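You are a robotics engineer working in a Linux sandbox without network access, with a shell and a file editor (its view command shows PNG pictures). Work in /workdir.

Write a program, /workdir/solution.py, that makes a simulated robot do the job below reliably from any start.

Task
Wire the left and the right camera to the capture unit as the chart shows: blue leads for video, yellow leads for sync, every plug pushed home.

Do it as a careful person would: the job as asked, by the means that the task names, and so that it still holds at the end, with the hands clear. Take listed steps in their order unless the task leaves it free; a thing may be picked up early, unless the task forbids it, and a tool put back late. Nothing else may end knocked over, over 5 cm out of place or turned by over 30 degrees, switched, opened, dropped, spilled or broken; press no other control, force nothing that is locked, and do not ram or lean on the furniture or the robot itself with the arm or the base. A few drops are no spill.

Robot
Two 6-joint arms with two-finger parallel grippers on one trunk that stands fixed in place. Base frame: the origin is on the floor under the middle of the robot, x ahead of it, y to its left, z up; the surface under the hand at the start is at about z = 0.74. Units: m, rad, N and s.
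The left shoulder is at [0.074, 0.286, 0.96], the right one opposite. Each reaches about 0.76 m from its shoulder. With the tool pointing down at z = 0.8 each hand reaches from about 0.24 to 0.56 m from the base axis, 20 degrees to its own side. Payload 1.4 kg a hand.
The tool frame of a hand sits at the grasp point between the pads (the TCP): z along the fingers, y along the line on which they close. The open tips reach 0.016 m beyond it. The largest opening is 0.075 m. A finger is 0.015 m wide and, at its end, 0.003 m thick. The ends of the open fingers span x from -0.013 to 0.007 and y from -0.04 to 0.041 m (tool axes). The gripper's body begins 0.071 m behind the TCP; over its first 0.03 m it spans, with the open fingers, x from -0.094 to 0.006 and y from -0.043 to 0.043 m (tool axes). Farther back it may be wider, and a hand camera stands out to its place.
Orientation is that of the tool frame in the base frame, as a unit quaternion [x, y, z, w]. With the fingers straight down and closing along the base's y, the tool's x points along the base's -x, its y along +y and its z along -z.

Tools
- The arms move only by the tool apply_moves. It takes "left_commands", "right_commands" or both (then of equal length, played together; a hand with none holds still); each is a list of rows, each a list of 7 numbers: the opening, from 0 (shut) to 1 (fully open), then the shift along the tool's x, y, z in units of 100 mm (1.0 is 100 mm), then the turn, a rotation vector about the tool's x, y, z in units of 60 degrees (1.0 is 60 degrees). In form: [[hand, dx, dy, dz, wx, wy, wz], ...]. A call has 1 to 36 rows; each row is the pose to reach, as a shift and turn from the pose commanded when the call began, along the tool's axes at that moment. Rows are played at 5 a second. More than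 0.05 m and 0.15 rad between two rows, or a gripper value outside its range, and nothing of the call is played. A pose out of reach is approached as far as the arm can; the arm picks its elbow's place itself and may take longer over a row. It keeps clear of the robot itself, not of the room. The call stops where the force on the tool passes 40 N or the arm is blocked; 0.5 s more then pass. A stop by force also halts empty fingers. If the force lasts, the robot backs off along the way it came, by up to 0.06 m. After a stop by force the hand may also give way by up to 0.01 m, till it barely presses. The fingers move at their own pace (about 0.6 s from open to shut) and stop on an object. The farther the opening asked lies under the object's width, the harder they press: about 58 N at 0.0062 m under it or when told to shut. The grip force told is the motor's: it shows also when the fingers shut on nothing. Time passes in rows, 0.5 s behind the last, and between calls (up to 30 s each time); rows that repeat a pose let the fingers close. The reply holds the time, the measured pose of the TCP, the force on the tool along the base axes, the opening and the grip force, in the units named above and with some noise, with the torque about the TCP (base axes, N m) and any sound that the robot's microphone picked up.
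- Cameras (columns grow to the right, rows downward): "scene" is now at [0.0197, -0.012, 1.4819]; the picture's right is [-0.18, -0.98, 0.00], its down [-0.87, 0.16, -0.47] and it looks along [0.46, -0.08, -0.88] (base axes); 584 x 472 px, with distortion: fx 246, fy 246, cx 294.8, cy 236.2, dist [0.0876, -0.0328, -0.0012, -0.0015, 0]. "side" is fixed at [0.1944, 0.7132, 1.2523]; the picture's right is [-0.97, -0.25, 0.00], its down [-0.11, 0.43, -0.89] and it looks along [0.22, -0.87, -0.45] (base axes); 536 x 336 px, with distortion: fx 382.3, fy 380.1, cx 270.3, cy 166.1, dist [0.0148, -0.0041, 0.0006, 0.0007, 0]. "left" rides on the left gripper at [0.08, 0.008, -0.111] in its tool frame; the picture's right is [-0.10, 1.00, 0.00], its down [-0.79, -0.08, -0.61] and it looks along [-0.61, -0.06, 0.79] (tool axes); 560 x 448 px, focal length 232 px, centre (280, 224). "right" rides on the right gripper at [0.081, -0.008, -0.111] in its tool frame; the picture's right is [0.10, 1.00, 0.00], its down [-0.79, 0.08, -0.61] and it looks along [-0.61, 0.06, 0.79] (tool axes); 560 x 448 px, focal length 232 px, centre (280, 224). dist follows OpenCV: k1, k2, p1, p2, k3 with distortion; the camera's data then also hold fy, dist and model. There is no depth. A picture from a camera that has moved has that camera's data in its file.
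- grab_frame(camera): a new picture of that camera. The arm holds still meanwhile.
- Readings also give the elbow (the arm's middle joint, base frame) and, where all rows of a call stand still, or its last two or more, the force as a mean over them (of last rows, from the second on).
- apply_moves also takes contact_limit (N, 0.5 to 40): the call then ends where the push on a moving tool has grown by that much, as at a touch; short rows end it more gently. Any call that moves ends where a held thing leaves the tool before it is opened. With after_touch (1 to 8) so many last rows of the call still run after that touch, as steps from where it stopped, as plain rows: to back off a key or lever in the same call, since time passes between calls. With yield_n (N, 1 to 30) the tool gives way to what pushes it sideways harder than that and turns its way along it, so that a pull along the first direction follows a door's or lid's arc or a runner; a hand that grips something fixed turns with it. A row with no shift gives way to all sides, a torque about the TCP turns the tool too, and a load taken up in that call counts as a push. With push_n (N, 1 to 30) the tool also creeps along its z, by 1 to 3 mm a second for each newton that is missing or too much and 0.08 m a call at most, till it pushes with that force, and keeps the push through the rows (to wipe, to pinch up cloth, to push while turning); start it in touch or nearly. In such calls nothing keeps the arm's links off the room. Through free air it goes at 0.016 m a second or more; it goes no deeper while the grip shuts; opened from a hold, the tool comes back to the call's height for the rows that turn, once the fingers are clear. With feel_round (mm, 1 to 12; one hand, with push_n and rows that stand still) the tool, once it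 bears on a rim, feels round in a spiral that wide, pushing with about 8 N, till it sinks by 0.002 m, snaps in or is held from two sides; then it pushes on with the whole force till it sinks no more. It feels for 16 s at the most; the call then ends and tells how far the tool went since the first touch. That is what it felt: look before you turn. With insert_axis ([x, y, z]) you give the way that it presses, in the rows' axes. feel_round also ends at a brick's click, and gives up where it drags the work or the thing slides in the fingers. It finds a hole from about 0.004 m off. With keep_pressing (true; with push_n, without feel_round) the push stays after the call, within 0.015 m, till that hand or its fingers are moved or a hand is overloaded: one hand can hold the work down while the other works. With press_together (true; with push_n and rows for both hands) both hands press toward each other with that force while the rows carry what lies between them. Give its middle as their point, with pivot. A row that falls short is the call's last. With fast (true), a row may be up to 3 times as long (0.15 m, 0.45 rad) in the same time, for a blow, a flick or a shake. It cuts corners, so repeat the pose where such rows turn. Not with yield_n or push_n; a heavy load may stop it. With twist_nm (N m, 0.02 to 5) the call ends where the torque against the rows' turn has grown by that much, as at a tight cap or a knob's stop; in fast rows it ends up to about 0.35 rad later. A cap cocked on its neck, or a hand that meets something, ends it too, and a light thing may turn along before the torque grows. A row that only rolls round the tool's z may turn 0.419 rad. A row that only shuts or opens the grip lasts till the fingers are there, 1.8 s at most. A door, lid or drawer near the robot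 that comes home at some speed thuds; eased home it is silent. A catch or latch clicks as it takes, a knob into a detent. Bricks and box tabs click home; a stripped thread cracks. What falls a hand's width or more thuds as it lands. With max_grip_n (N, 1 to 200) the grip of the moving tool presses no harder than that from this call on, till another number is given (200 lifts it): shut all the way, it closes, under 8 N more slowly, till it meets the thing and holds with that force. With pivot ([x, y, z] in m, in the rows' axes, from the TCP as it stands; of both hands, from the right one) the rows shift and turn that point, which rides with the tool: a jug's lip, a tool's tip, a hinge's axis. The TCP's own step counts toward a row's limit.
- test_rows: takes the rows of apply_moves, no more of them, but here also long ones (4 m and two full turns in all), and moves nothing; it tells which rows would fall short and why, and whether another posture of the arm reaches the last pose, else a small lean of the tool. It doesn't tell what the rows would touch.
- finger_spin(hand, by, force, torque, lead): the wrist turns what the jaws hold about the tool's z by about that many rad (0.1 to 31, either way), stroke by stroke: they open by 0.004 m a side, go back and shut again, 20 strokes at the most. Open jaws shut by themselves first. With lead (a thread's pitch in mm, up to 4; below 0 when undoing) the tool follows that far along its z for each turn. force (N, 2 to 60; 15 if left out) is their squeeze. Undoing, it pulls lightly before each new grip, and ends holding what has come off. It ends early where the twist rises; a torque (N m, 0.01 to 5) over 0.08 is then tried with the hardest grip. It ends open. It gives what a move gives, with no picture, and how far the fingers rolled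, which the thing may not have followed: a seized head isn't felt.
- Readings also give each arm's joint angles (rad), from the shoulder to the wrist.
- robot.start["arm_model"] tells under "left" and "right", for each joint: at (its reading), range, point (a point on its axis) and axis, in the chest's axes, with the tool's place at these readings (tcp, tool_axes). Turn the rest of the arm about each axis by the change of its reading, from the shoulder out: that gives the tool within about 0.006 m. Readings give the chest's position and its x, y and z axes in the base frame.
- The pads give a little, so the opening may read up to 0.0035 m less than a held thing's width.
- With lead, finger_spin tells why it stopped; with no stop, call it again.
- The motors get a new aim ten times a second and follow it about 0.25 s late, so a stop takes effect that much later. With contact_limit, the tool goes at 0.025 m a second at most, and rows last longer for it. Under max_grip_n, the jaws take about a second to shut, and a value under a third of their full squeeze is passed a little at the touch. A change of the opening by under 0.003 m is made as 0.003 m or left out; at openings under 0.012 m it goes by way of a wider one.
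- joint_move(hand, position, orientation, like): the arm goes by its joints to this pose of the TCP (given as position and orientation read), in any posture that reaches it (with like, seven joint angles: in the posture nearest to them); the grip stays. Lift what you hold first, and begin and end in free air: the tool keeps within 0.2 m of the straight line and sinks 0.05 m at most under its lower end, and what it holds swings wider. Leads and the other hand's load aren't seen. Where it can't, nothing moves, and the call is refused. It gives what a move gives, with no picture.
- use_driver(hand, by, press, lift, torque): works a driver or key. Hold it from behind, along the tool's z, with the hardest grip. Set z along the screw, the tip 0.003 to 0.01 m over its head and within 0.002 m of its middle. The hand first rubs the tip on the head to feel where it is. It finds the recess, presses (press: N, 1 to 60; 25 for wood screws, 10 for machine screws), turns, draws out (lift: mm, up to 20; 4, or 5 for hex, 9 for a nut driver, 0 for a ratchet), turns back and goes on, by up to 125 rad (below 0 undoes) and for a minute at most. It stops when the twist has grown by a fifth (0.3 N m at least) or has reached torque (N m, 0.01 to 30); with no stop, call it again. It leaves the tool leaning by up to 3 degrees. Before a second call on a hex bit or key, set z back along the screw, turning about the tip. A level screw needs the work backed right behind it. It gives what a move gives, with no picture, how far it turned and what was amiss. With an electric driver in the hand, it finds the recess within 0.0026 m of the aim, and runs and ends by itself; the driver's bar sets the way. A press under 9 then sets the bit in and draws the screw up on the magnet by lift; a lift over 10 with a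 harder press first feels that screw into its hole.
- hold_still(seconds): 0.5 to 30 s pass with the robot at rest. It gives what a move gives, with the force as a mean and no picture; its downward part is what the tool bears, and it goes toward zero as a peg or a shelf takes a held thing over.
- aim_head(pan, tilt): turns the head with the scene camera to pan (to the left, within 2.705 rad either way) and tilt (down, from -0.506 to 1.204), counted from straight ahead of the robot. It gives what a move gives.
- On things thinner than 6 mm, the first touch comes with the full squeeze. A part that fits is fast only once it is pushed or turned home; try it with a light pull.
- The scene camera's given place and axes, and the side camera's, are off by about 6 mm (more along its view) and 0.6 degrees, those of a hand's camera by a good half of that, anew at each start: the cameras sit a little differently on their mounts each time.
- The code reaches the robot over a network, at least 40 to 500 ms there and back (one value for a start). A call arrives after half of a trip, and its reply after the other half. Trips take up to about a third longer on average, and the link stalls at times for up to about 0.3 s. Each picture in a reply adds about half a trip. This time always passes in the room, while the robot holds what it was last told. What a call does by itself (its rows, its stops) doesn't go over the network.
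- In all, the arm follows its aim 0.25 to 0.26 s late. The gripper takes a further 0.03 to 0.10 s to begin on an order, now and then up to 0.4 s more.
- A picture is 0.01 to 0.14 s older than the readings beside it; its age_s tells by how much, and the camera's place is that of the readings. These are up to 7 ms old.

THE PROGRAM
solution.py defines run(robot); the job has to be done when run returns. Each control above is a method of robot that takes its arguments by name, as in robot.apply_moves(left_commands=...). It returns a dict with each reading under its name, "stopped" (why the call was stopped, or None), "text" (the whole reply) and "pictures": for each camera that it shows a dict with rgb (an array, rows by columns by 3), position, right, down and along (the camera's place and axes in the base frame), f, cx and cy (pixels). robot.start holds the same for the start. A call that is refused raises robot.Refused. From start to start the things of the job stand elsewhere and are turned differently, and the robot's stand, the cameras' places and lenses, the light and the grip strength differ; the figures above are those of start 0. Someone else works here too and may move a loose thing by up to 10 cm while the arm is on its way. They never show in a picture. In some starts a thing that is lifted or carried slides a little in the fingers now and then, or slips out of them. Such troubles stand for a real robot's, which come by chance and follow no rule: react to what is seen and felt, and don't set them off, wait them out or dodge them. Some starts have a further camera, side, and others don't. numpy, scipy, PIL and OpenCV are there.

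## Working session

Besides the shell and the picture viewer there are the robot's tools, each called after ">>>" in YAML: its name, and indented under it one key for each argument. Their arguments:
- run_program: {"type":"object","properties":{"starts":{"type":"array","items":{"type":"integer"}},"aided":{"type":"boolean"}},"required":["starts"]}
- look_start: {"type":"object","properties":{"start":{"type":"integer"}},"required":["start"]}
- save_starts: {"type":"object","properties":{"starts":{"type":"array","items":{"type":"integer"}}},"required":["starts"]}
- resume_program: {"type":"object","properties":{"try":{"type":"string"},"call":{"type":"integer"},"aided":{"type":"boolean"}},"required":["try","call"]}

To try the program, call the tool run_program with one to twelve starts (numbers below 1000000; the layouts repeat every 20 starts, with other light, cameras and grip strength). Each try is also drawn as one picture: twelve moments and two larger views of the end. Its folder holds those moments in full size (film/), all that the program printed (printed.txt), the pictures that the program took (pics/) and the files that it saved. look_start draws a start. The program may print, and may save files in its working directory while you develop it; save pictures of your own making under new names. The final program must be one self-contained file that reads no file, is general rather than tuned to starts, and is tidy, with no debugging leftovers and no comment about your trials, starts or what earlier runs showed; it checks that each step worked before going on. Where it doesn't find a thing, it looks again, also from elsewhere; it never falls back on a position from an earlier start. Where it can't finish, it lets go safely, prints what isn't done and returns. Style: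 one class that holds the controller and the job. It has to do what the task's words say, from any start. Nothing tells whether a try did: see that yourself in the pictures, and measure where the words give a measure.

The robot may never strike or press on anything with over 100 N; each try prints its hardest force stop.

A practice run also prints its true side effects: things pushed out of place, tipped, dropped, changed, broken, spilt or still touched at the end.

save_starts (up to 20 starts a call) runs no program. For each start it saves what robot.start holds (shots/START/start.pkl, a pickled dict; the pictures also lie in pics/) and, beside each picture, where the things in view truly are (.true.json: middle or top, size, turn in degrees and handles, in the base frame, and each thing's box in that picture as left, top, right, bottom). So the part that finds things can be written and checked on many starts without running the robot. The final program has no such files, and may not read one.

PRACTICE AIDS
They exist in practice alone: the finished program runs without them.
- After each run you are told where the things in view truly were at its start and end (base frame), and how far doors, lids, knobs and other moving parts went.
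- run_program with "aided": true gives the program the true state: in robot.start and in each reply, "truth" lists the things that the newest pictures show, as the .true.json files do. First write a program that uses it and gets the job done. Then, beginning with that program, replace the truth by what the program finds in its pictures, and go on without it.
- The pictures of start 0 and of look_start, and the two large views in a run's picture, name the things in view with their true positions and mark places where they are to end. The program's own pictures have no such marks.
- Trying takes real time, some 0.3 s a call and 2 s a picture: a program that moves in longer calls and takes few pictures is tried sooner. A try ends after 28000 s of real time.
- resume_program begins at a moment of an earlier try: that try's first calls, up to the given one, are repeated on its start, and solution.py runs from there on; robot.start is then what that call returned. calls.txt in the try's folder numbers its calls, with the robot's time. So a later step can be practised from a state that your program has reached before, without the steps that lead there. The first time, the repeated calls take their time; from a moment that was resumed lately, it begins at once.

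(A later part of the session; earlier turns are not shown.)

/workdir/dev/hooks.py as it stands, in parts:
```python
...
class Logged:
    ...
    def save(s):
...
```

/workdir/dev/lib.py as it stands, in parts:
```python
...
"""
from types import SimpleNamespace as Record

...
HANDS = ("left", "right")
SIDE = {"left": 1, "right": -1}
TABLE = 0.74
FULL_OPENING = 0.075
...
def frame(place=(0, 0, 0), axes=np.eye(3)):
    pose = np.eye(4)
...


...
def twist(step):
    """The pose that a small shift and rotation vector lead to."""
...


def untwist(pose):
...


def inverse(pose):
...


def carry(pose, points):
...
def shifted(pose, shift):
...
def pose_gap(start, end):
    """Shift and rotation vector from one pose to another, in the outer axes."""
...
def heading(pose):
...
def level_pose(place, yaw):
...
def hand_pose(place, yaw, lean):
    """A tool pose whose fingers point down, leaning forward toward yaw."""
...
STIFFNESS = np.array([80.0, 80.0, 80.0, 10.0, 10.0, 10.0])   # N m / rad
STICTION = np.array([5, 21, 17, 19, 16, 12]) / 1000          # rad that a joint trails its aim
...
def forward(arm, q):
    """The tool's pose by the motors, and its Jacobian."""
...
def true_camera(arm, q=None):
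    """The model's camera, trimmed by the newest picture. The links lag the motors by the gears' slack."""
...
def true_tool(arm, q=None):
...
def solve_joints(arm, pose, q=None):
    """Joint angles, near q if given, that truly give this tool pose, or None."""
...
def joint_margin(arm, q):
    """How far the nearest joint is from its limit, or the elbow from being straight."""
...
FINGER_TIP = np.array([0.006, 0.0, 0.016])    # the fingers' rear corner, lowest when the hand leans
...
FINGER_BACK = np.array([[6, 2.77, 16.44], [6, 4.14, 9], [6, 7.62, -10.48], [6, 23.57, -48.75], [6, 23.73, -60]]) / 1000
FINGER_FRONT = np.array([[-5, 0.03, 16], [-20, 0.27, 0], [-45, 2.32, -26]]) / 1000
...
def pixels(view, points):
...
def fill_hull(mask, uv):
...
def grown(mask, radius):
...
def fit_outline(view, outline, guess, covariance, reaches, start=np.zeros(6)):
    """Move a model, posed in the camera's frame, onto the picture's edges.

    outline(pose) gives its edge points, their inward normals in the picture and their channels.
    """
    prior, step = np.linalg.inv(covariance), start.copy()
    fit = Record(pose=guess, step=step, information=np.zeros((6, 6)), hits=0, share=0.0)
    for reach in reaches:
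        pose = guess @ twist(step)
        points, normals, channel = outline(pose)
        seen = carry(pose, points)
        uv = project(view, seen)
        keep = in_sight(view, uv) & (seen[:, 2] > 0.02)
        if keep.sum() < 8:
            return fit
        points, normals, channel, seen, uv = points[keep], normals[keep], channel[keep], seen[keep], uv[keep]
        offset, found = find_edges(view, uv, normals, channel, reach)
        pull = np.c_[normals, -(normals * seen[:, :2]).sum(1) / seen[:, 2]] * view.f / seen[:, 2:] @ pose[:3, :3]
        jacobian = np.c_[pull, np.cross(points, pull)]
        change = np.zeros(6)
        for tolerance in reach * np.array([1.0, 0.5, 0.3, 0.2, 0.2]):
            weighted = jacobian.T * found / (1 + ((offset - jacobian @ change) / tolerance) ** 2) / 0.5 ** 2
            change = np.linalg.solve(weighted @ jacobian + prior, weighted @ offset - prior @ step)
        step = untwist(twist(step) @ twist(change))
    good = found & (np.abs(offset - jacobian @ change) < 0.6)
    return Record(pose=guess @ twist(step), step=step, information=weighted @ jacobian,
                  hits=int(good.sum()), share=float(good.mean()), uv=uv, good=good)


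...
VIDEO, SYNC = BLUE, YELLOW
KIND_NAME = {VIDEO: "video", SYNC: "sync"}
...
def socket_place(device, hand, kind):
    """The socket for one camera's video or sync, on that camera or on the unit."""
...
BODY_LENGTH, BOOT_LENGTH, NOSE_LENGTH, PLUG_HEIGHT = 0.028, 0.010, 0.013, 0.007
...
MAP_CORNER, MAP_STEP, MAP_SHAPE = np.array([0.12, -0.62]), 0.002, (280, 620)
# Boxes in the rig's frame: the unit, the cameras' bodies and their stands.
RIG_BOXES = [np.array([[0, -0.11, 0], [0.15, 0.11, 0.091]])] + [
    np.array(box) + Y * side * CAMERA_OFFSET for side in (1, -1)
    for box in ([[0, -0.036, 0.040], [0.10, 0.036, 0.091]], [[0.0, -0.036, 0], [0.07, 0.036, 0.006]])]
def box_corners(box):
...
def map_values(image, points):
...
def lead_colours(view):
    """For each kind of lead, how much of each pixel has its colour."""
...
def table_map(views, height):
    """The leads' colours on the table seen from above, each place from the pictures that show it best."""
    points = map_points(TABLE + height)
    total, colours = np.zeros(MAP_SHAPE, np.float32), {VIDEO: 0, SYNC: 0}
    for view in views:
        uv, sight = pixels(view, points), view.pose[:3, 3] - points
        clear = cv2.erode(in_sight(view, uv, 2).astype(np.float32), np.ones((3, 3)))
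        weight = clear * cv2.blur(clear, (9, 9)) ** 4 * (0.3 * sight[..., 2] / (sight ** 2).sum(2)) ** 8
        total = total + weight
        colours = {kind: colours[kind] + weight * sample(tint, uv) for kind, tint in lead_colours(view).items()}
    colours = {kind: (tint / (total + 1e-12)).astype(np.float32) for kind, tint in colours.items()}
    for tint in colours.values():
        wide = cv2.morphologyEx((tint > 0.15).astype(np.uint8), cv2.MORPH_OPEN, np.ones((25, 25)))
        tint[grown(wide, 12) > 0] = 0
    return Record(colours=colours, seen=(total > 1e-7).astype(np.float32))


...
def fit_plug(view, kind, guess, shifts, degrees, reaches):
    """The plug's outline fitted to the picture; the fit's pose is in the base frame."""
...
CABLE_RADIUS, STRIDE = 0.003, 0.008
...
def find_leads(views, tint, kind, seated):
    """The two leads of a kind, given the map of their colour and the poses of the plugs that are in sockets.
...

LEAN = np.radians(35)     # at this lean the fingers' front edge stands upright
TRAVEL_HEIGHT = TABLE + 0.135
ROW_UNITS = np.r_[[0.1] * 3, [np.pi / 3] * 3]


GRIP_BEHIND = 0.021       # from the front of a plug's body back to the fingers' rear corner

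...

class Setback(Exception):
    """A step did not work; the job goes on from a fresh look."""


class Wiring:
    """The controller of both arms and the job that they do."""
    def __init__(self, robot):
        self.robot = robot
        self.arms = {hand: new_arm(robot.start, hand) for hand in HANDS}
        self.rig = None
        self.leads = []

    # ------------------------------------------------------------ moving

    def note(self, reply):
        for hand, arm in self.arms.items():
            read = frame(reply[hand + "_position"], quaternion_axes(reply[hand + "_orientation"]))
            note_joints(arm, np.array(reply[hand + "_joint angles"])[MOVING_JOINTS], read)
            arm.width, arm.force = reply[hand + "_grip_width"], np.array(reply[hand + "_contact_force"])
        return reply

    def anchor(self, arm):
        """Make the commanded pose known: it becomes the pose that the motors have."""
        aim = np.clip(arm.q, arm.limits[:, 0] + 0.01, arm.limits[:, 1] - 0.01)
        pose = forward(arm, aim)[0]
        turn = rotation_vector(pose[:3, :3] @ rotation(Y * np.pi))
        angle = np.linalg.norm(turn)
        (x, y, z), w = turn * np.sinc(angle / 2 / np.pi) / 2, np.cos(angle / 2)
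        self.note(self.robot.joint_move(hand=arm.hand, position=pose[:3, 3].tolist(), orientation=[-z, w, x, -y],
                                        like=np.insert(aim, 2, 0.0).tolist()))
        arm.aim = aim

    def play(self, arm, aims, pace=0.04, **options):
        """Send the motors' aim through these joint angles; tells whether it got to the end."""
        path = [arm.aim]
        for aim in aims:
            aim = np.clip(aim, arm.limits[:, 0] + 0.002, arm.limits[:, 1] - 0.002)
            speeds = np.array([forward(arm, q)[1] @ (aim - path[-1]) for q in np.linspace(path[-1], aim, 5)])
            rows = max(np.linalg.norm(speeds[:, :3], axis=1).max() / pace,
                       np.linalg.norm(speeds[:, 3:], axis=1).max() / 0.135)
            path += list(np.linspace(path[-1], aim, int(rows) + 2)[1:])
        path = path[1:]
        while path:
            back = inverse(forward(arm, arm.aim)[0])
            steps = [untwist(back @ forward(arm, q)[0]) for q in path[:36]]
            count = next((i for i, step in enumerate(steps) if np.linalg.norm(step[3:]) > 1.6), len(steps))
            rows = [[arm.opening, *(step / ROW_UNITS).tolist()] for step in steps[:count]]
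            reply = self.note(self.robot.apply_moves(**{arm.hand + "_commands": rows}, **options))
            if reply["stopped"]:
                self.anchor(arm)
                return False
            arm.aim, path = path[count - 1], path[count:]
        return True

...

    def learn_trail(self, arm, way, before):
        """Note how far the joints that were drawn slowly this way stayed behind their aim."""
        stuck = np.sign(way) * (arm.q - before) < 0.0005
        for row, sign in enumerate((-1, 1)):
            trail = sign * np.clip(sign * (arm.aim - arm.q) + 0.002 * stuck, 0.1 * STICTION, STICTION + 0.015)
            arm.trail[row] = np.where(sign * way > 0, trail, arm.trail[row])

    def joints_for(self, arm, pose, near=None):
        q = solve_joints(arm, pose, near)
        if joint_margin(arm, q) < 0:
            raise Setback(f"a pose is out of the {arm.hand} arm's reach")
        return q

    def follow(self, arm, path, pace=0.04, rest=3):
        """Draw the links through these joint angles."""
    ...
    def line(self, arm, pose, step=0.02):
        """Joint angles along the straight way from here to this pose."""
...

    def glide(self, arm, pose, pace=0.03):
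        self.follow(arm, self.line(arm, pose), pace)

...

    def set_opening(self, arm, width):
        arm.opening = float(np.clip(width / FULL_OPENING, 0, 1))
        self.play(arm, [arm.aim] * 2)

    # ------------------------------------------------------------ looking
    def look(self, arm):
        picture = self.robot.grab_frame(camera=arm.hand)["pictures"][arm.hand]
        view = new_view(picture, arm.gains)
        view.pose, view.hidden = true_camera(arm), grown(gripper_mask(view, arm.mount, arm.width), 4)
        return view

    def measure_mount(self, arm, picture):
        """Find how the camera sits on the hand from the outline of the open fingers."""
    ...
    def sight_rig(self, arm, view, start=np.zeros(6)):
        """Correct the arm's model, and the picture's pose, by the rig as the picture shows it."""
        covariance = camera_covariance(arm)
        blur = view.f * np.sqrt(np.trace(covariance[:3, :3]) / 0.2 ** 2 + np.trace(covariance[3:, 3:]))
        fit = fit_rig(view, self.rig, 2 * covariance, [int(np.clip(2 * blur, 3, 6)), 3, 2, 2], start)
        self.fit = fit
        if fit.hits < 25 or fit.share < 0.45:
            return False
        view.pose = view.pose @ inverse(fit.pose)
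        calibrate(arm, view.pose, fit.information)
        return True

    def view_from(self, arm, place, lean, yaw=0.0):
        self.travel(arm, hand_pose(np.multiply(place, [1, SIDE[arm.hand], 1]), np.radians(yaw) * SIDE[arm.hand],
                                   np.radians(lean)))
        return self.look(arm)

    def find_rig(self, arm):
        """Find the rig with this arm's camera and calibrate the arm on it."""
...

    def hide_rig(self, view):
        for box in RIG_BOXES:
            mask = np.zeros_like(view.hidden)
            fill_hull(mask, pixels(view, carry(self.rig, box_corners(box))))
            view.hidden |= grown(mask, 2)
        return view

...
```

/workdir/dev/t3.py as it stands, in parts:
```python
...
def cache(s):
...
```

View /workdir/view/a.png

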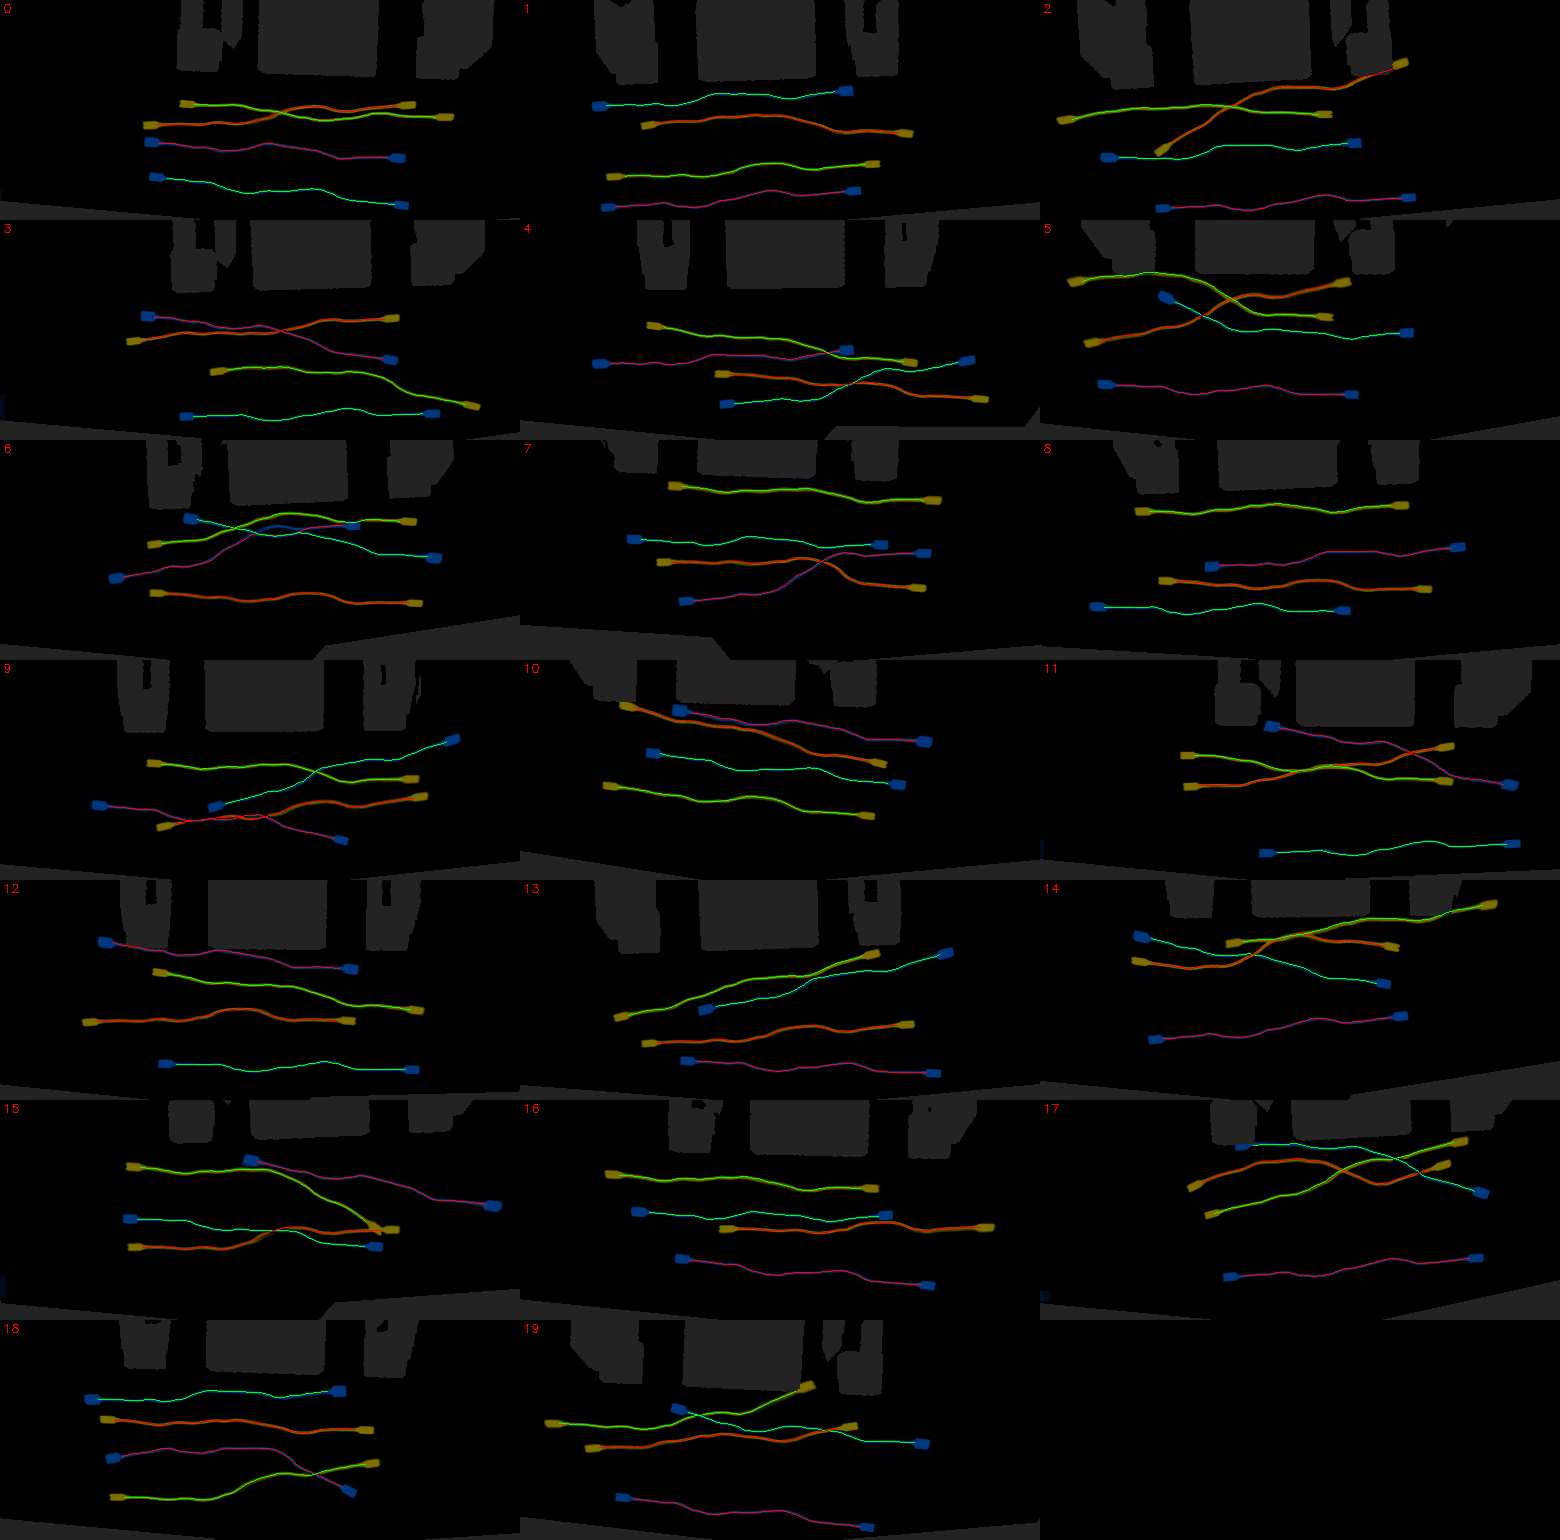

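```bash
cd /workdir; mkdir -p dev/old; cp src/*.py dev/old/; python - <<'E'
p='src/p2_vision.py'; s=open(p).read()
s=s.replace("share=float(good.mean()), uv=uv, good=good)","share=float(good.mean()))")
open(p,'w').write(s)
p='src/p3_leads.py'; s=open(p).read()
s=s.replace("for kind, tint in lead_colours(view).items()}","for kind, tint in view.colours.items()}")
s=s.replace('''    colours = {kind: (tint / (total + 1e-12)).astype(np.float32) for kind, tint in colours.items()}
''','''    colours = {kind: (tint / (total + 1e-12)).astype(np.float32) for kind, tint in colours.items()}
''')
s=s.replace("    return Record(colours=colours, seen=(total > 1e-7).astype(np.float32))","    return colours")
s=s.replace('''# Boxes in the rig's frame: the unit, the cameras' bodies and their stands.''','''# Boxes in the rig's frame: the unit, and each camera's body and foot.''')
open(p,'w').write(s)
E
cat > src/p5_grips.py <<'E'


# ---------------------------------------------------------------- grips
# A grip is taken on a spot: a level frame on the table under a plug or a cable, with x along the lead.

LEAN = 35                 # degrees; at this lean the fingers' front edge stands about upright
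HOVER = Z * 0.035
SOCKETS = [(device, hand, kind) for kind in (VIDEO, SYNC) for hand in HANDS for device in ("camera", "unit")]


def socket_name(socket):
    device, hand, kind = socket
    return f"the {hand} camera's {KIND_NAME[kind]} socket" + (" on the unit" if device == "unit" else "")


def plug_spot(plug):
    return level_pose([*carry(plug, -X * 0.015)[:2], TABLE], heading(plug))


def cable_spot(path, index):
    along = path[index - 1] - path[index + 1]
    return level_pose([*path[index, :2], TABLE], np.arctan2(along[1], along[0]))


def grip_pose(spot, turn=0, lean=LEAN):
    """The hand astride a spot, turned from it by so many degrees, with its fingertips on the table."""
    return spot @ level_pose(0, np.radians(turn)) @ hand_pose(-X * 0.006, 0, np.radians(lean)) @ frame(-FINGER_TIP)


USUAL_HOLD = inverse(grip_pose(plug_spot(np.eye(4)))) @ frame(Z * (TABLE + PLUG_HEIGHT))


def hand_points(opening):
    """Points on the outside of the fingers, the gripper's body and the camera, in the tool's frame."""
    fingers = [(x, side * (opening / 2 + np.interp(-z, -FINGER_BACK[:, 2], FINGER_BACK[:, 1])), z)
               for z in np.linspace(0.016, -0.062, 7) for side in (1, -1)
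               for x in np.linspace(np.interp(-z, -FINGER_FRONT[:, 2], FINGER_FRONT[:, 0]), 0.006, 4)]
    body = [(x, y, -0.071) for x in np.linspace(-0.094, 0.006, 7) for y in np.linspace(-0.043, 0.043, 7)]
    return np.vstack([fingers, body, box_corners([[0.06, -0.028, -0.13], [0.10, 0.028, -0.095]])])


def lead_points(lead):
    """Rows of x, y and radius of discs that cover a lead as seen from above."""
    cable = np.vstack([lead.path, (lead.path[1:] + lead.path[:-1]) / 2])
    plugs = np.vstack([carry(end.pose, np.outer([-0.022, -0.014, -0.006, 0.005], X)) for end in lead.ends])
    return np.vstack([np.c_[cable[:, :2], np.full(len(cable), CABLE_RADIUS)],
                      np.c_[plugs[:, :2], np.full(len(plugs), 0.008)]])


def finger_room(spot, turn, opening, clutter):
    """How far the place that the fingertips sweep is from the nearest disc."""
    place = (clutter[:, :2] - spot[:2, 3]) @ (spot @ level_pose(0, np.radians(turn)))[:2, :2] + [0.002, 0]
    outside = np.maximum(np.abs(place) - [0.010, opening / 2 + 0.004], 0)
    return np.min(np.linalg.norm(outside, axis=1) - clutter[:, 2], initial=1.0)


def path_from(lead, end):
    return lead.path if end is lead.ends[0] else lead.path[::-1]
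E
python - <<'E'
s=open('/workdir/src/p5_motion.py').read()
import os; os.remove('/workdir/src/p5_motion.py')
a=s.index("LEAN = np.radians(35)"); b=s.index("class Setback")
s=s[:a]+'''TRAVEL_HEIGHT = TABLE + 0.135
ROW_UNITS = np.r_[[0.1] * 3, [np.pi / 3] * 3]


'''+s[b:]
s=s.replace('''        self.leads = []
''','''        self.leads = []
        self.seated = set()       # the sockets whose plug is home
        self.failed = []          # the grips that led to a setback
        self.grip = None          # the grip in use
        self.snapped = False
''')
s=s.replace('''np.array(reply[hand + "_contact_force"])
        return reply''','''np.array(reply[hand + "_contact_force"])
        self.snapped |= "snap" in str(reply.get("heard"))
        return reply''')
s=s.replace('''        self.note(self.robot.joint_move(hand=arm.hand, position=pose[:3, 3].tolist(), orientation=[-z, w, x, -y],
                                        like=np.insert(aim, 2, 0.0).tolist()))
        arm.aim = aim
''','''        arm.aim = aim
        with suppress(self.robot.Refused):
            self.note(self.robot.joint_move(hand=arm.hand, position=pose[:3, 3].tolist(), orientation=[-z, w, x, -y],
                                            like=np.insert(aim, 2, 0.0).tolist()))
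''')
s=s.replace('''            if reply["stopped"]:
                self.anchor(arm)''','''            if reply["stopped"] or np.abs(arm.q - path[count - 1]).max() > 0.25:
                self.anchor(arm)''')
s=s.replace("def play(self, arm, aims, pace=0.04, **options):","def play(self, arm, aims, pace=0.04):").replace(''': rows}, **options))''',''': rows}))''')
a=s.index("    def learn_trail"); b=s.index("    def joints_for")
s=s[:a]+s[b:]
a=s.index("    def glide"); b=s.index("    def set_opening")
s=s[:a]+'''    def glide(self, arm, pose):
        self.follow(arm, self.line(arm, pose), 0.025)

    def creep(self, arm, pose, step, learn=False):
        """One slow, even stroke: the sticky joints land better so than after small corrections."""
        before = arm.q
        way = self.follow(arm, self.line(arm, pose, step), 0.012)
        for row, sign in enumerate((-1, 1) if learn else ()):
            trail = sign * np.clip(sign * (arm.aim - arm.q), 0.1 * STICTION, STICTION + 0.015)
            drawn = (sign * way > 0) & (sign * (arm.q - before) > 0.008)
            arm.trail[row] += 0.5 * drawn * (trail - arm.trail[row])

    def travel(self, arm, pose):
        """Go to a pose by way of a height that is clear of everything."""
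        def raised(q):
            for height in TRAVEL_HEIGHT - np.array([0, 0.02, 0.04]):
                tool = true_tool(arm, q)
                high = solve_joints(arm, shifted(tool, Z * max(0.0, height - tool[2, 3])), q)
                if joint_margin(arm, high) >= 0:
                    return high
            return q
        arm.trim = np.eye(4)
        goal = self.joints_for(arm, pose)
        up, over = raised(arm.q), raised(goal)
        self.follow(arm, [up, up, *map(raised, np.linspace(up, over, 4)[1:-1]), over, over, goal])

    def press(self, arm, point, force):
        """Push for a moment at a point of the tool; each joint is aimed as far beyond as its share needs."""
        torques = forward(arm, arm.q)[1].T @ np.r_[force, np.cross(true_tool(arm)[:3, :3] @ point, force)]
        self.play(arm, [arm.aim + torques / STIFFNESS] * 3 + [arm.aim] * 2, 0.045)

'''+s[b:]
s=s.replace('''        self.play(arm, [arm.aim] * 2)
''','''        self.play(arm, [arm.aim] * 3)

    def park(self, arm):
        arm.opening = 1.0
        self.travel(arm, hand_pose((0.27, 0.44 * SIDE[arm.hand], 0.97), 0.5 * SIDE[arm.hand], 0))
''')
s=s.replace('''arm.width), 4)
        return view''','''arm.width), 4)
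        view.colours = lead_colours(view)
        return view''')
s=s.replace("        self.fit = fit\n","")
a=s.index("    def hide_rig")
s=s[:a]+'''    def get_ready(self):
        for arm in self.arms.values():
            self.anchor(arm)
            self.measure_mount(arm, self.robot.start["pictures"][arm.hand])
        inner_first = sorted(self.arms.values(), key=lambda arm: SIDE[arm.hand] * arm.tool[1, 3])
        for arm in inner_first:
            self.view_pose(arm, (0.30, 0.30, 0.99), 0)
        for arm in inner_first:
            self.find_rig(arm)
            self.sight_rig(arm, self.view_from(arm, (0.42, 0.20, 0.86), 35, -15))
            self.sight_rig(arm, self.view_from(arm, (0.36, 0.25, 0.88), 25, 45))
            self.view_pose(arm, (0.30, 0.30, 0.99), 0)

    def socket_pose(self, socket):
        return self.rig @ frame(socket_place(*socket))

    def survey(self):
        """Look the table over from four places, and find the leads on it."""
        views = []
        for arm in self.arms.values():
            arm.opening = 1.0
            for place, lean in (((0.42, 0.20, 0.98), 15), ((0.30, 0.24, 0.99), 0)):
                views.append(self.view_from(arm, place, lean))
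                self.sight_rig(arm, views[-1])
        for view in views:
            for box in RIG_BOXES:
                mask = np.zeros_like(view.hidden)
                fill_hull(mask, pixels(view, carry(self.rig, box_corners(box))))
                view.hidden |= grown(mask, 2)
        tints = table_map(views, 0.005)
        self.leads = [lead for kind in (VIDEO, SYNC) for lead in find_leads(
            views, tints[kind], kind, {socket: self.socket_pose(socket) for socket in self.seated if socket[2] == kind})]
'''
s=s.replace('''    def view_from(self, arm, place, lean, yaw=0.0):
        self.travel(arm, hand_pose(np.multiply(place, [1, SIDE[arm.hand], 1]), np.radians(yaw) * SIDE[arm.hand],
                                   np.radians(lean)))
        return self.look(arm)
''','''    def view_pose(self, arm, place, lean, yaw=0.0):
        """Go to a pose that is given for the left arm, and mirrored for the right."""
        self.travel(arm, hand_pose(np.multiply(place, [1, SIDE[arm.hand], 1]), np.radians(yaw) * SIDE[arm.hand],
                                   np.radians(lean)))

    def view_from(self, arm, place, lean, yaw=0.0):
        self.view_pose(arm, place, lean, yaw)
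        return self.look(arm)
''')
s=s.replace('''        self.travel(arm, hand_pose((0.27, 0.44 * SIDE[arm.hand], 0.97), 0.5 * SIDE[arm.hand], 0))''','''        self.view_pose(arm, (0.27, 0.44, 0.97), 0, 30)''')
open('/workdir/src/p6_motion.py','w').write(s)
p='/workdir/src/p1_geometry.py'; s=open(p).read()
s=s.replace("from types import","from contextlib import suppress\nfrom itertools import product\nfrom types import")
open(p,'w').write(s)
E
cat > src/p7_handling.py <<'E'

    # ------------------------------------------------------------ handling the leads

    def hover(self, grip):
        """Bring the hand over its grip, with the other arm out of the way, and look."""
        for arm in self.arms.values():
            if arm is not grip.arm:
                self.park(arm)
        self.grip, grip.arm.opening = grip, grip.opening / FULL_OPENING
        self.travel(grip.arm, shifted(grip.pose, HOVER))
        return self.look(grip.arm)

    def touch_down(self, arm, pose):
        """Lower the fingertips till the table stops them, and take its height from that."""
        for depth in (0.003, 0.006, 0.009):
            self.creep(arm, shifted(pose, -Z * depth), 0.004)
            low = carry(true_tool(arm), FINGER_TIP)[2] - TABLE
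            self.trace('touch', depth, pose_gap(pose, true_tool(arm)), arm.force / 1000)
            if low + depth > 0.0025 or arm.force[2] > 9:
                break
        if low > 0.0055:
            raise Setback("the fingers came down on something")
        arm.trim = arm.trim @ inverse(true_camera(arm)) @ shifted(true_camera(arm), -Z * low)
        return low

    def shut_on(self, arm, width):
        """Close the fingers, and check that they hold something of this width."""
        for _ in range(2):
            self.set_opening(arm, 0)
            self.trace('shut', arm.width)
            if abs(arm.width - width) < 0.0012:
                return
            self.set_opening(arm, self.grip.opening)
        raise Setback("the fingers did not close on the lead as they should")

    def grasp_plug(self, grip, kind, plug):
        """Take hold of a plug on the table; gives its pose in the tool's frame."""
        arm, view = grip.arm, self.hover(grip)
        fits = [fit_plug(view, kind, plug @ frame([x, y, 0]), [0.005, 0.005, 0.001], [2, 2, 6], [8, 5, 3, 2])
                for x, y in product((0, -0.008, 0.008), (0, -0.006, 0.006))]
        fit = max(fits, key=lambda fit: fit.hits * fit.share)
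        self.trace('hover', fit.hits, fit.share, untwist(inverse(plug) @ fit.pose))
        if fit.hits < 25 or fit.share < 0.55:
            raise Setback(f"a {KIND_NAME[kind]} plug is no longer where it was seen")
        plug = fit.pose
        for _ in range(3):
            grip.pose = grip_pose(plug_spot(plug), grip.turn, grip.lean)
            low = self.touch_down(arm, grip.pose)
            sight = plug[:3, 3] - view.pose[:3, 3]
            plug = shifted(plug, sight * (TABLE + PLUG_HEIGHT + low - plug[2, 3]) / sight[2] - Z * low)
            view = self.look(arm)
            fit = fit_plug(view, kind, plug, [0.003, 0.003, 0.0007], [2, 2, 4], [6, 4, 3, 2])
            plug, tool = fit.pose, true_tool(arm)
            miss = pose_gap(grip_pose(plug_spot(plug), grip.turn, grip.lean), tool)[:3] @ plug[:3, :3]
            self.trace('down', fit.hits, fit.share, fit.step, miss)
            if fit.hits < 20 or fit.share < 0.5:
                raise Setback(f"a {KIND_NAME[kind]} plug is not between the fingers")
            if -0.004 < miss[0] < 0.003 and abs(miss[1]) < 0.005:
                break
            self.glide(arm, shifted(tool, Z * 0.02))
        else:
            raise Setback("the fingers do not land on the plug")
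        self.shut_on(arm, GRIPPED_WIDTH[kind])
        middle, along = carry(inverse(tool) @ plug, -X * 0.019) * [1, 0, 1], tool[:3, :3].T @ plug[:3, 0] * [1, 0, 1]
        along /= np.linalg.norm(along)
        return frame(middle + 0.019 * along, np.column_stack([along, Y, np.cross(along, Y)]))

    def grasp_cable(self, grip, kind, spot):
        tint = table_map([self.hover(grip)], CABLE_RADIUS)[kind]
        asides = np.arange(-0.008, 0.0081, 0.001)
        stripe = np.stack(np.meshgrid(np.linspace(-0.012, 0.012, 7), [-0.002, 0, 0.002], [0]), -1).reshape(-1, 3)
        cover = map_values(tint, carry(spot, stripe + np.outer(asides, Y)[:, None])).mean(1)
        self.trace('cable', cover.max(), asides[cover.argmax()])
        if cover.max() < 0.5:
            raise Setback(f"a {KIND_NAME[kind]} cable is no longer where it was seen")
        grip.pose = shifted(grip.pose, spot[:3, 1] * asides[cover.argmax()])
        self.touch_down(grip.arm, grip.pose)
        self.set_opening(grip.arm, 0)
        self.trace('shut', grip.arm.width)
        if not 0.002 < grip.arm.width < 0.008:
            raise Setback("the fingers did not close on the cable")

    def release(self, arm, opening):
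        """Open the fingers where they are, and rise."""
        self.play(arm, [arm.q])
        self.set_opening(arm, opening)
        self.glide(arm, shifted(true_tool(arm), Z * 0.04 - X * 0.005))

    def shift(self, grip, goal):
        """Carry what the fingers hold low over the table to this pose of the hand, and leave it there."""
        arm = grip.arm
        self.glide(arm, shifted(grip.pose, Z * 0.02))
        self.glide(arm, shifted(goal, Z * 0.02))
        self.creep(arm, shifted(goal, Z * 0.001), 0.006)
        self.release(arm, grip.opening)

    def sight_plug(self, arm, kind, held):
        """Look at the rig and at the held plug; gives the plug's pose in the tool's frame."""
        view = self.look(arm)
        if abs(arm.width - GRIPPED_WIDTH[kind]) > 0.002:
            raise Setback("the plug has slipped from the fingers")
        if not self.sight_rig(arm, view):
            raise Setback("the sockets are not in sight")
        view.hidden[:] = 0
        guess = true_tool(arm) @ held
        fit = fit_plug(view, kind, guess, [0.0007, 0.0005, 0.0015], [1, 3, 1], [4, 3, 2, 2])
        self.trace('held', fit.hits, fit.share, fit.step)
        slid = max((fit_plug(view, kind, guess @ twist([x, 0, z, 0, pitch, 0]), [0.003, 0.0005, 0.003], [1, 8, 1], [5, 3, 2, 2])
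                    for x, z, pitch in product((-0.004, 0.004), (-0.003, 0.003), (-0.12, 0.12))),
                   key=lambda fit: fit.hits)
        self.trace('slid', slid.hits, slid.share, untwist(inverse(guess) @ slid.pose))
        if slid.hits > 1.25 * fit.hits:
            fit = slid
        off = untwist(inverse(true_tool(arm) @ USUAL_HOLD) @ fit.pose)
        if fit.hits < 18 or off[0] < -0.006 or abs(off[4]) > 0.25:
            raise Setback("the plug has slid in the fingers")
        return inverse(true_tool(arm)) @ fit.pose

    def insert(self, arm, socket, grasped):
        """Bring the held plug to its socket, find the opening and push the plug home."""
        kind, mouth = socket[2], self.socket_pose(socket)
        inward, held = mouth[:3, 0], grasped

        def hand_at(depth, aside=(0, 0)):
            return mouth @ frame([depth - NOSE_LENGTH, *aside]) @ inverse(held)

        def tip():
            return carry(inverse(mouth) @ true_tool(arm) @ held, X * NOSE_LENGTH)

        self.travel(arm, hand_at(-0.04))
        held = self.sight_plug(arm, kind, grasped)
        drift = np.zeros(2)
        for attempt, aside in enumerate(SEARCH):
            self.creep(arm, hand_at(-0.012, aside - drift), 0.004, learn=attempt == 0)
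            held = self.sight_plug(arm, kind, grasped)
            before = tip()
            self.snapped = False
            self.creep(arm, hand_at(0.004, aside - drift), 0.002)
            landed = tip()
            self.press(arm, carry(held, X * 0.004), 10 * inward)
            self.trace('stroke', aside, before, landed, tip(), arm.force / 1000)
            if tip()[0] < 0.004:
                drift += 0.4 * np.clip(landed[1:] - aside, -0.003, 0.003)
                continue
            for force in (22, 29, 36):
                if not self.snapped:
                    self.press(arm, carry(held, X * 0.004), force * inward)
                    self.trace('push', force, untwist(inverse(mouth) @ true_tool(arm) @ held), self.snapped)
            if self.snapped:
                self.seated.add(socket)
                self.release(arm, 0.027)
                return
            for force in (6, 11, 16):
                if tip()[0] > 0.003:
                    self.play(arm, [arm.q])
                    self.press(arm, carry(held, X * 0.004), -force * inward)
                    self.trace('pull', force, tip())
        self.glide(arm, hand_at(-0.04))
        raise Setback(f"the plug does not go into {socket_name(socket)}")

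    def let_go(self):
        """After a setback: lay back what is held where it was taken, and bring the hand up."""
        grip, self.grip = self.grip, None
        if grip is None:
            return
        self.failed.append(grip.planned)
        arm = grip.arm
        with suppress(Setback):
            if arm.opening == 0 and arm.width > 0.002 and true_tool(arm)[2, 3] > grip.pose[2, 3] + 0.01:
                self.glide(arm, shifted(true_tool(arm), -X * 0.02))
                self.travel(arm, shifted(grip.pose, HOVER))
                self.creep(arm, shifted(grip.pose, Z * 0.003), 0.006)
        with suppress(Setback):
            self.release(arm, grip.opening)
E
cat > src/p8_plan.py <<'E'

    # ------------------------------------------------------------ choosing what to do

    def reaches(self, arm, pose, margin=0.05):
        return joint_margin(arm, solve_joints(arm, pose)) > margin

    def arms_for(self, socket):
        """The arms that can bring a plug to this socket, the nearer one first."""
        mouth = self.socket_pose(socket)
        arms = [arm for arm in self.arms.values() if all(
            self.reaches(arm, mouth @ frame(X * depth) @ inverse(USUAL_HOLD), 0.1) for depth in (-0.06, 0.005))]
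        return sorted(arms, key=lambda arm: -SIDE[arm.hand] * mouth[1, 3])

    def hand_room(self, pose, opening):
        """How far the hand is from the rig and from the plugs in it, at this pose and above it."""
        points = carry(inverse(self.rig) @ pose, hand_points(opening))[:, None]
        boxes = np.array(RIG_BOXES + [socket_place(*socket) + [[-0.045, -0.008, 0], [0, 0.008, 0.007]]
                                      for socket in self.seated])
        outside = np.maximum(np.maximum(boxes[:, 0] - Z - points, points - boxes[:, 1]), 0)
        return np.linalg.norm(outside, axis=2).min()

    def clutter(self, lead):
        return np.vstack([np.zeros((0, 3))] + [lead_points(other) for other in self.leads if other is not lead])

    def grips(self, spot, clutter, arms, turns, leans, openings, spare=0.0):
        """The grips of these sorts that can be taken on a spot, in the order of preference."""
        for turn, lean in product(turns, leans):
            pose = grip_pose(spot, turn, lean)
            slant = 0.014 * abs(np.sin(np.radians(turn)))
            opening = next((opening + slant for opening in openings
                            if finger_room(spot, turn, opening + slant, clutter) > 0.002 + spare
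                            and self.hand_room(pose, opening + slant) > 0.007 + spare), None)
            failures = sum(np.linalg.norm(pose_gap(pose, other) * [1, 1, 1, 0.06, 0.06, 0.06]) < 0.01
                           for other in self.failed)
            if opening is not None and failures < 2:
                for arm in arms:
                    if all(self.reaches(arm, shifted(pose, up), 0.05 + 10 * spare) for up in (0, HOVER)):
                        yield Record(arm=arm, turn=turn, lean=lean, opening=opening, pose=pose, planned=pose)

    def wishes(self, lead):
        """The loose plugs of a lead, each with a socket that it may go to and a cost."""
        loose = sorted((end for end in lead.ends if not end.socket), key=lambda end: end.pose[1, 3])
        for end in lead.ends:
            if end.socket:
                device, hand, kind = end.socket
                other = ("unit" if device == "camera" else "camera", hand, kind)
                return [(-10.0, end, other) for end in loose if other not in self.seated]
        # The leads nearest to the rig go first, since the loops of the wired ones cover that place.
        middle, wishes = carry(inverse(self.rig), lead.path).mean(0), []
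        for hand in HANDS:
            if all(socket[1:] != (hand, lead.kind) for socket in self.seated):
                inner, outer = loose[::SIDE[hand]]
                cost = -6 * middle[0] - 2 * SIDE[hand] * middle[1]
                wishes += [(cost, outer, ("camera", hand, lead.kind)), (cost + 0.4, inner, ("unit", hand, lead.kind))]
        return wishes

    def slack_left(self, lead, end, index, place):
        """How much cable is left over if this point of it is brought to a place."""
        path = path_from(lead, end)
        if not any(other.socket for other in lead.ends):
            return 1.0
        return (len(path) - 6 - index) * STRIDE - np.linalg.norm(place[:2] - path[-6, :2])

    def plan_restage(self, lead, end, socket):
        """A grip on a plug, and a pose for the hand that leaves the plug easy to take for its socket."""
        spot, clutter, arms = plug_spot(end.pose), self.clutter(lead), self.arms_for(socket)
        width, trunk = GRIPPED_WIDTH[lead.kind], path_from(lead, end)[22]
        grips = list(self.grips(spot, clutter, self.arms.values(), (0, 180, 15, -15, 165, -165), (LEAN, 10),
                                (width + 0.016, width + 0.009)))[:4]
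        steps = np.array(list(product(np.arange(-0.2, 0.21, 0.025), np.arange(-0.2, 0.21, 0.025),
                                      np.radians(np.arange(-60, 61, 15)))))
        efforts = np.linalg.norm(steps * [1, 1, 0.08], axis=1) + np.maximum(-steps[:, 0], 0)
        for effort, (x, y, turn) in sorted(zip(efforts, steps.tolist()) if grips else ()):
            goal = spot @ level_pose((x, y, 0), turn)
            chord = goal[:2, 3] - trunk[:2]
            if (effort < 0.035 or chord @ goal[:2, 0] < 0.75 * np.linalg.norm(chord)
                    or not (0.25 < goal[0, 3] < self.rig[0, 3] - 0.06 and abs(goal[1, 3]) < 0.45)
                    or self.slack_left(lead, end, 0, goal[:3, 3]) < 0.03
                    or not any(self.grips(goal, clutter, arms, (0,), (LEAN,), (width + 0.016,), spare=0.01))):
                continue
            for grip in grips:
                pose = grip_pose(goal, grip.turn, grip.lean)
                if self.hand_room(pose, grip.opening) > 0.01 and self.reaches(grip.arm, pose):
                    return grip, pose
        return None

    def plan_tug(self, lead, end):
        """A grip on the cable, a spot for it, and a pose for the hand that draws the plug into the open."""
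        path, clutter, plans = path_from(lead, end), self.clutter(lead), []
        for index in range(4, len(path) - 12, 2):
            spot = cable_spot(path, index)
            grip = next(self.grips(spot, clutter, sorted(self.arms.values(), key=lambda arm: -SIDE[arm.hand] * spot[1, 3]),
                                   (0, 180), (LEAN, 10), (0.026, 0.018)), None)
            if grip is None or path[index, 2] > TABLE + 0.012:
                continue
            for count, angle in product((5, 8, 11, 14), np.radians([0, 30, -30, 60, -60])):
                way = -(spot @ level_pose(0, angle))[:3, 0] * STRIDE
                track = np.vstack([path[:index], path[index] + np.outer(np.arange(count + 2), way)])
                plug = cable_spot(track, count) @ frame(X * (BODY_LENGTH - 0.015))
                room = min(finger_room(plug, 0, 0.03, clutter), self.hand_room(grip_pose(plug), 0.03) - 0.007, 0.015)
                gap = min(self.rig[0, 3] - track[index + count, 0], 0.12)
                if track[index + count, 0] > 0.25 and self.slack_left(lead, end, index, track[index + count]) > 0.02:
                    plans.append((room + 0.1 * gap - 0.0003 * (count + index), grip, spot, shifted(grip.pose, count * way)))
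            if len(plans) > 60:
                break
        return next(((grip, spot, goal) for _, grip, spot, goal in sorted(plans, key=lambda plan: -plan[0])
                     if self.hand_room(goal, grip.opening) > 0.01 and self.reaches(grip.arm, goal)), None)

    def advance(self):
        """Do the most promising thing: put a plug in, or else move one to where that can be done."""
        options = []
        for lead in self.leads:
            width, begun = GRIPPED_WIDTH[lead.kind], any(end.socket for end in lead.ends)
            for cost, end, socket in self.wishes(lead):
                grip = None
                if end.doubt is not None and (lead.lead_by > 8 or not begun):
                    grip = next(self.grips(plug_spot(end.pose), self.clutter(lead), self.arms_for(socket),
                                           (0, 10, -10, 20, -20), (LEAN,), (width + 0.016, width + 0.009)), None)
                options.append((cost + (0.01 * abs(grip.turn) if grip else 0.7), lead, end, socket, grip))
        for _, lead, end, socket, grip in sorted(options, key=lambda option: option[0]):
            if grip:
                self.trace('PLUG IN', socket, grip.arm.hand, grip.turn, grip.opening, end.pose[:3, 3], np.degrees(heading(end.pose)).round())
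                return self.insert(grip.arm, socket, self.grasp_plug(grip, lead.kind, end.pose))
            if end.doubt is not None and (plan := self.plan_restage(lead, end, socket)):
                grip, goal = plan
                self.trace('RESTAGE', socket, grip.arm.hand, grip.turn, grip.lean, end.pose[:3, 3], np.degrees(heading(end.pose)).round(), pose_gap(grip.pose, goal))
                self.grasp_plug(grip, lead.kind, end.pose)
                return self.shift(grip, goal)
            if plan := self.plan_tug(lead, end):
                grip, spot, goal = plan
                self.trace('TUG', socket, grip.arm.hand, grip.turn, grip.lean, end.pose[:3, 3], spot[:3, 3], pose_gap(grip.pose, goal))
                self.grasp_cable(grip, lead.kind, spot)
                return self.shift(grip, goal)
        raise Setback("no plug can be taken as the leads lie")

    def trace(self, *a):
        pass

    def work(self):
        self.get_ready()
        for _ in range(20):
            try:
                self.survey()
                if len(self.seated) == len(SOCKETS):
                    break
                self.advance()
                self.grip = None
            except Setback as setback:
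                print("Setback:", setback)
                self.trace('SETBACK', setback)
                self.let_go()
        for arm in self.arms.values():
            self.park(arm)
        for socket in SOCKETS:
            if socket not in self.seated:
                print("Not done: no plug is home in", socket_name(socket))
E
cat > src/p9_run.py <<'E'


def run(robot):
    Wiring(robot).work()
E
python - <<'E'
p='/workdir/src/p5_grips.py'; s=open(p).read()
s=s.replace("SOCKETS = [","""GRIPPED_WIDTH = {VIDEO: 0.0152, SYNC: 0.0124}
# Where a plug is aimed, across and up from the socket's middle, try after try.
SEARCH = np.array([(0, 0), (0, 0), (0, 1.8), (0, -1.8), (1.8, 0), (-1.8, 0), (0, 3.5), (0, -3.5)]) / 1000
SOCKETS = [""",1)
open(p,'w').write(s)
E
cat > dev/x_job.py <<'E'


def draw_survey(w, tints, name):
    im = np.ascontiguousarray(np.clip(np.dstack([tints[VIDEO] * 255, tints[SYNC] * 220 + tints[VIDEO] * 110, tints[SYNC] * 255]) * 0.7, 0, 255).astype(np.uint8))
    mp = lambda p: tuple(((p[:2] - MAP_CORNER) / MAP_STEP).round().astype(int)[::-1].tolist())
    for b in RIG_BOXES:
        cv2.polylines(im, [cv2.convexHull(np.array([mp(p) for p in carry(w.rig, box_corners(b))]))], True, (255, 255, 255), 1)
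    for i, L in enumerate(w.leads):
        col = [(0, 0, 255), (0, 255, 0), (255, 0, 255), (255, 255, 255)][i]
        cv2.polylines(im, [np.array([mp(p) for p in L.path])], False, col, 1)
        for e in L.ends:
            P = e.pose
            cv2.arrowedLine(im, mp(P[:3, 3] - P[:3, 0] * .028), mp(P[:3, 3] + P[:3, 0] * .013), col if e.doubt is not None else (128, 128, 128), 1, tipLength=.3)
    cv2.imwrite(name, im[::-1, ::-1][20:265, 40:580])


_table_map = table_map
def table_map(views, height):
    out = _table_map(views, height)
    if len(views) > 1:
        Dev.tints, Dev.views = out, views
    return out


class Dev(Wiring):
    n = 0

    def trace(self, *a):
        print(len(self.robot.log), *[(x * 1000).round(1) if isinstance(x, np.ndarray) else round(x, 4) if isinstance(x, float) else x for x in a], file=self.out, flush=True)

    def look(self, arm):
        v = Wiring.look(self, arm); v.call = len(self.robot.log) - 1
        return v

    def survey(self):
        Wiring.survey(self)
        self.states.append(dict(call=len(self.robot.log), rig=self.rig, seated=set(self.seated), failed=list(self.failed), arms=copy.deepcopy(self.arms),
                                views=[(v.call, v.pose, np.packbits(v.hidden > 0)) for v in Dev.views]))
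        draw_survey(self, Dev.tints, 'map%02d.png' % self.n)
        self.trace('SURVEY', self.n, ' | '.join('%d c%.0f by%.0f %s' % (L.kind, L.cost - sum(e.doubt for e in L.ends if e.socket), L.lead_by, ''.join('S' if e.socket else 'H' if e.doubt is None else 'p' for e in L.ends)) for L in self.leads))
        self.n += 1


import copy
def run(robot):
    robot = Logged(robot)
    w = Dev(robot); w.out = open('trace.txt', 'w'); w.states = []
    try:
        w.work()
    finally:
        robot.save(); w.out.close(); pickle.dump(w.states, open('states.pkl', 'wb'))
        print('seated', len(w.seated), 'surveys', w.n)
E
./build.sh x_job
cat > dev/t10.py <<'E'
import sys,time,pickle; sys.path.insert(0,'/workdir/dev')
from lib import *
from t3 import cache
np.set_printoptions(precision=3,suppress=True,linewidth=200)
class Done(BaseException): pass
class W(Wiring):
    def __init__(s): s.seated=set(); s.failed=[]
    def trace(s,*a):
        print('   ',*[(x*1000).round(0) if isinstance(x,np.ndarray) else x for x in a]); raise Done()
print(untwist(USUAL_HOLD))
for s in range(20):
    rig,arms,views,T=cache(s); views=views[:4]
    for v in views: v.colours=lead_colours(v)
    w=W(); w.rig=rig; w.arms=arms
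    M=table_map(views,0.005); w.leads=[L for k in (VIDEO,SYNC) for L in find_leads(views,M[k],k,{})]
    t=time.time()
    print(s,rig[:2,3],[''.join(a.hand[0] for a in w.arms_for(k)) for k in SOCKETS])
    try: w.advance()
    except Done: pass
    print('    %.1f s'%(time.time()-t))
E
python dev/t10.py
```

```text
[-0.015  0.     0.022  0.    -2.531  0.   ]
0 [ 0.477 -0.117] ['l', 'rl', 'r', 'rl', 'lr', 'r', 'r', 'r']
    PLUG IN ('camera', 'left', 1) right 0 0.0284 [367. 232. 747.] 96.0
    0.3 s
1 [0.467 0.045] ['l', 'lr', 'r', 'lr', 'l', 'lr', 'r', 'rl']
    PLUG IN ('camera', 'left', 0) left 0 0.0312 [408. 374. 747.] 90.0
    0.4 s
2 [0.463 0.095] ['l', 'l', 'rl', 'lr', 'l', 'lr', 'r', 'lr']
    PLUG IN ('camera', 'left', 1) left 0 0.0284 [375. 482. 747.] 102.0
    0.3 s
3 [ 0.489 -0.107] ['l', 'rl', 'r', 'rl', 'lr', 'r', 'r', 'r']
    PLUG IN ('camera', 'left', 0) left 0 0.0312 [427. 236. 747.] 84.0
    0.4 s
4 [ 0.49  -0.013] ['l', 'lr', 'r', 'lr', 'l', 'rl', 'r', 'rl']
    PLUG IN ('camera', 'left', 0) left 0 0.0312 [332. 374. 747.] 90.0
    0.3 s
5 [0.521 0.092] ['l', 'l', 'r', 'l', 'l', 'lr', 'r', 'lr']
    PLUG IN ('camera', 'left', 1) left -20 0.033188282006559364 [491. 462. 747.] 102.0
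    0.3 s
6 [ 0.501 -0.061] ['l', 'lr', 'r', 'rl', 'l', 'rl', 'r', 'r']
    PLUG IN ('camera', 'left', 0) left 0 0.0312 [343. 300. 747.] 96.0
    0.4 s
7 [0.555 0.047] ['l', 'l', 'r', 'lr', 'l', 'lr', 'r', 'rl']
    PLUG IN ('camera', 'right', 1) right 0 0.0284 [ 498. -324.  747.] -90.0
    0.4 s
8 [0.531 0.043] ['l', 'l', 'r', 'lr', 'l', 'lr', 'r', 'rl']
    PLUG IN ('camera', 'right', 1) right 0 0.0284 [ 491. -218.  747.] -84.0
    0.4 s
9 [ 0.484 -0.01 ] ['l', 'lr', 'r', 'lr', 'l', 'rl', 'r', 'rl']
    PLUG IN ('camera', 'right', 0) right 0 0.0312 [ 464. -401.  747.] -72.0
    0.3 s
10 [0.541 0.09 ] ['l', 'l', 'r', 'l', 'l', 'lr', 'r', 'lr']
    PLUG IN ('camera', 'right', 0) right 0 0.0312 [ 455. -304.  747.] -96.0
    0.4 s
11 [ 0.494 -0.113] ['l', 'rl', 'r', 'rl', 'lr', 'r', 'r', 'r']
    PLUG IN ('camera', 'right', 0) right 0 0.0312 [ 365. -436.  747.] -102.0
    0.4 s
12 [ 0.489 -0.015] ['l', 'lr', 'r', 'lr', 'l', 'rl', 'r', 'rl']
    PLUG IN ('camera', 'right', 0) right 10 0.03363107448733702 [ 439. -196.  747.] -96.0
    0.3 s
13 [0.489 0.04 ] ['l', 'lr', 'r', 'lr', 'l', 'lr', 'r', 'rl']
    PLUG IN ('camera', 'right', 0) right 0 0.0312 [ 478. -347.  747.] -72.0
    0.3 s
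14 [ 0.555 -0.023] ['l', 'lr', 'r', 'lr', 'l', 'rl', 'r', 'rl']
    PLUG IN ('camera', 'right', 1) right 20 0.033188282006559364 [ 573. -394.  747.] -78.0
    0.4 s
15 [ 0.554 -0.104] ['l', 'rl', 'r', 'rl', 'l', 'r', 'r', 'r']
    PLUG IN ('camera', 'left', 1) left 0 0.0284 [487. 266. 747.] 84.0
    0.4 s
16 [ 0.518 -0.06 ] ['l', 'lr', 'r', 'rl', 'l', 'r', 'r', 'r']
    PLUG IN ('camera', 'left', 1) left 0 0.0284 [471. 348. 747.] 84.0
    0.3 s
17 [ 0.554 -0.108] ['l', 'rl', 'r', 'rl', 'l', 'r', 'r', 'r']
    PLUG IN ('camera', 'right', 0) right 10 0.03363107448733702 [ 428. -377.  747.] -108.0
    0.4 s
18 [ 0.523 -0.011] ['l', 'lr', 'r', 'lr', 'l', 'rl', 'r', 'r']
    PLUG IN ('camera', 'left', 0) left 0 0.0312 [460. 350. 747.] 90.0
    0.4 s
19 [0.489 0.078] ['l', 'l', 'rl', 'lr', 'l', 'lr', 'r', 'lr']
    PLUG IN ('camera', 'left', 1) left 0 0.0284 [412. 468. 747.] 90.0
    0.3 s
```

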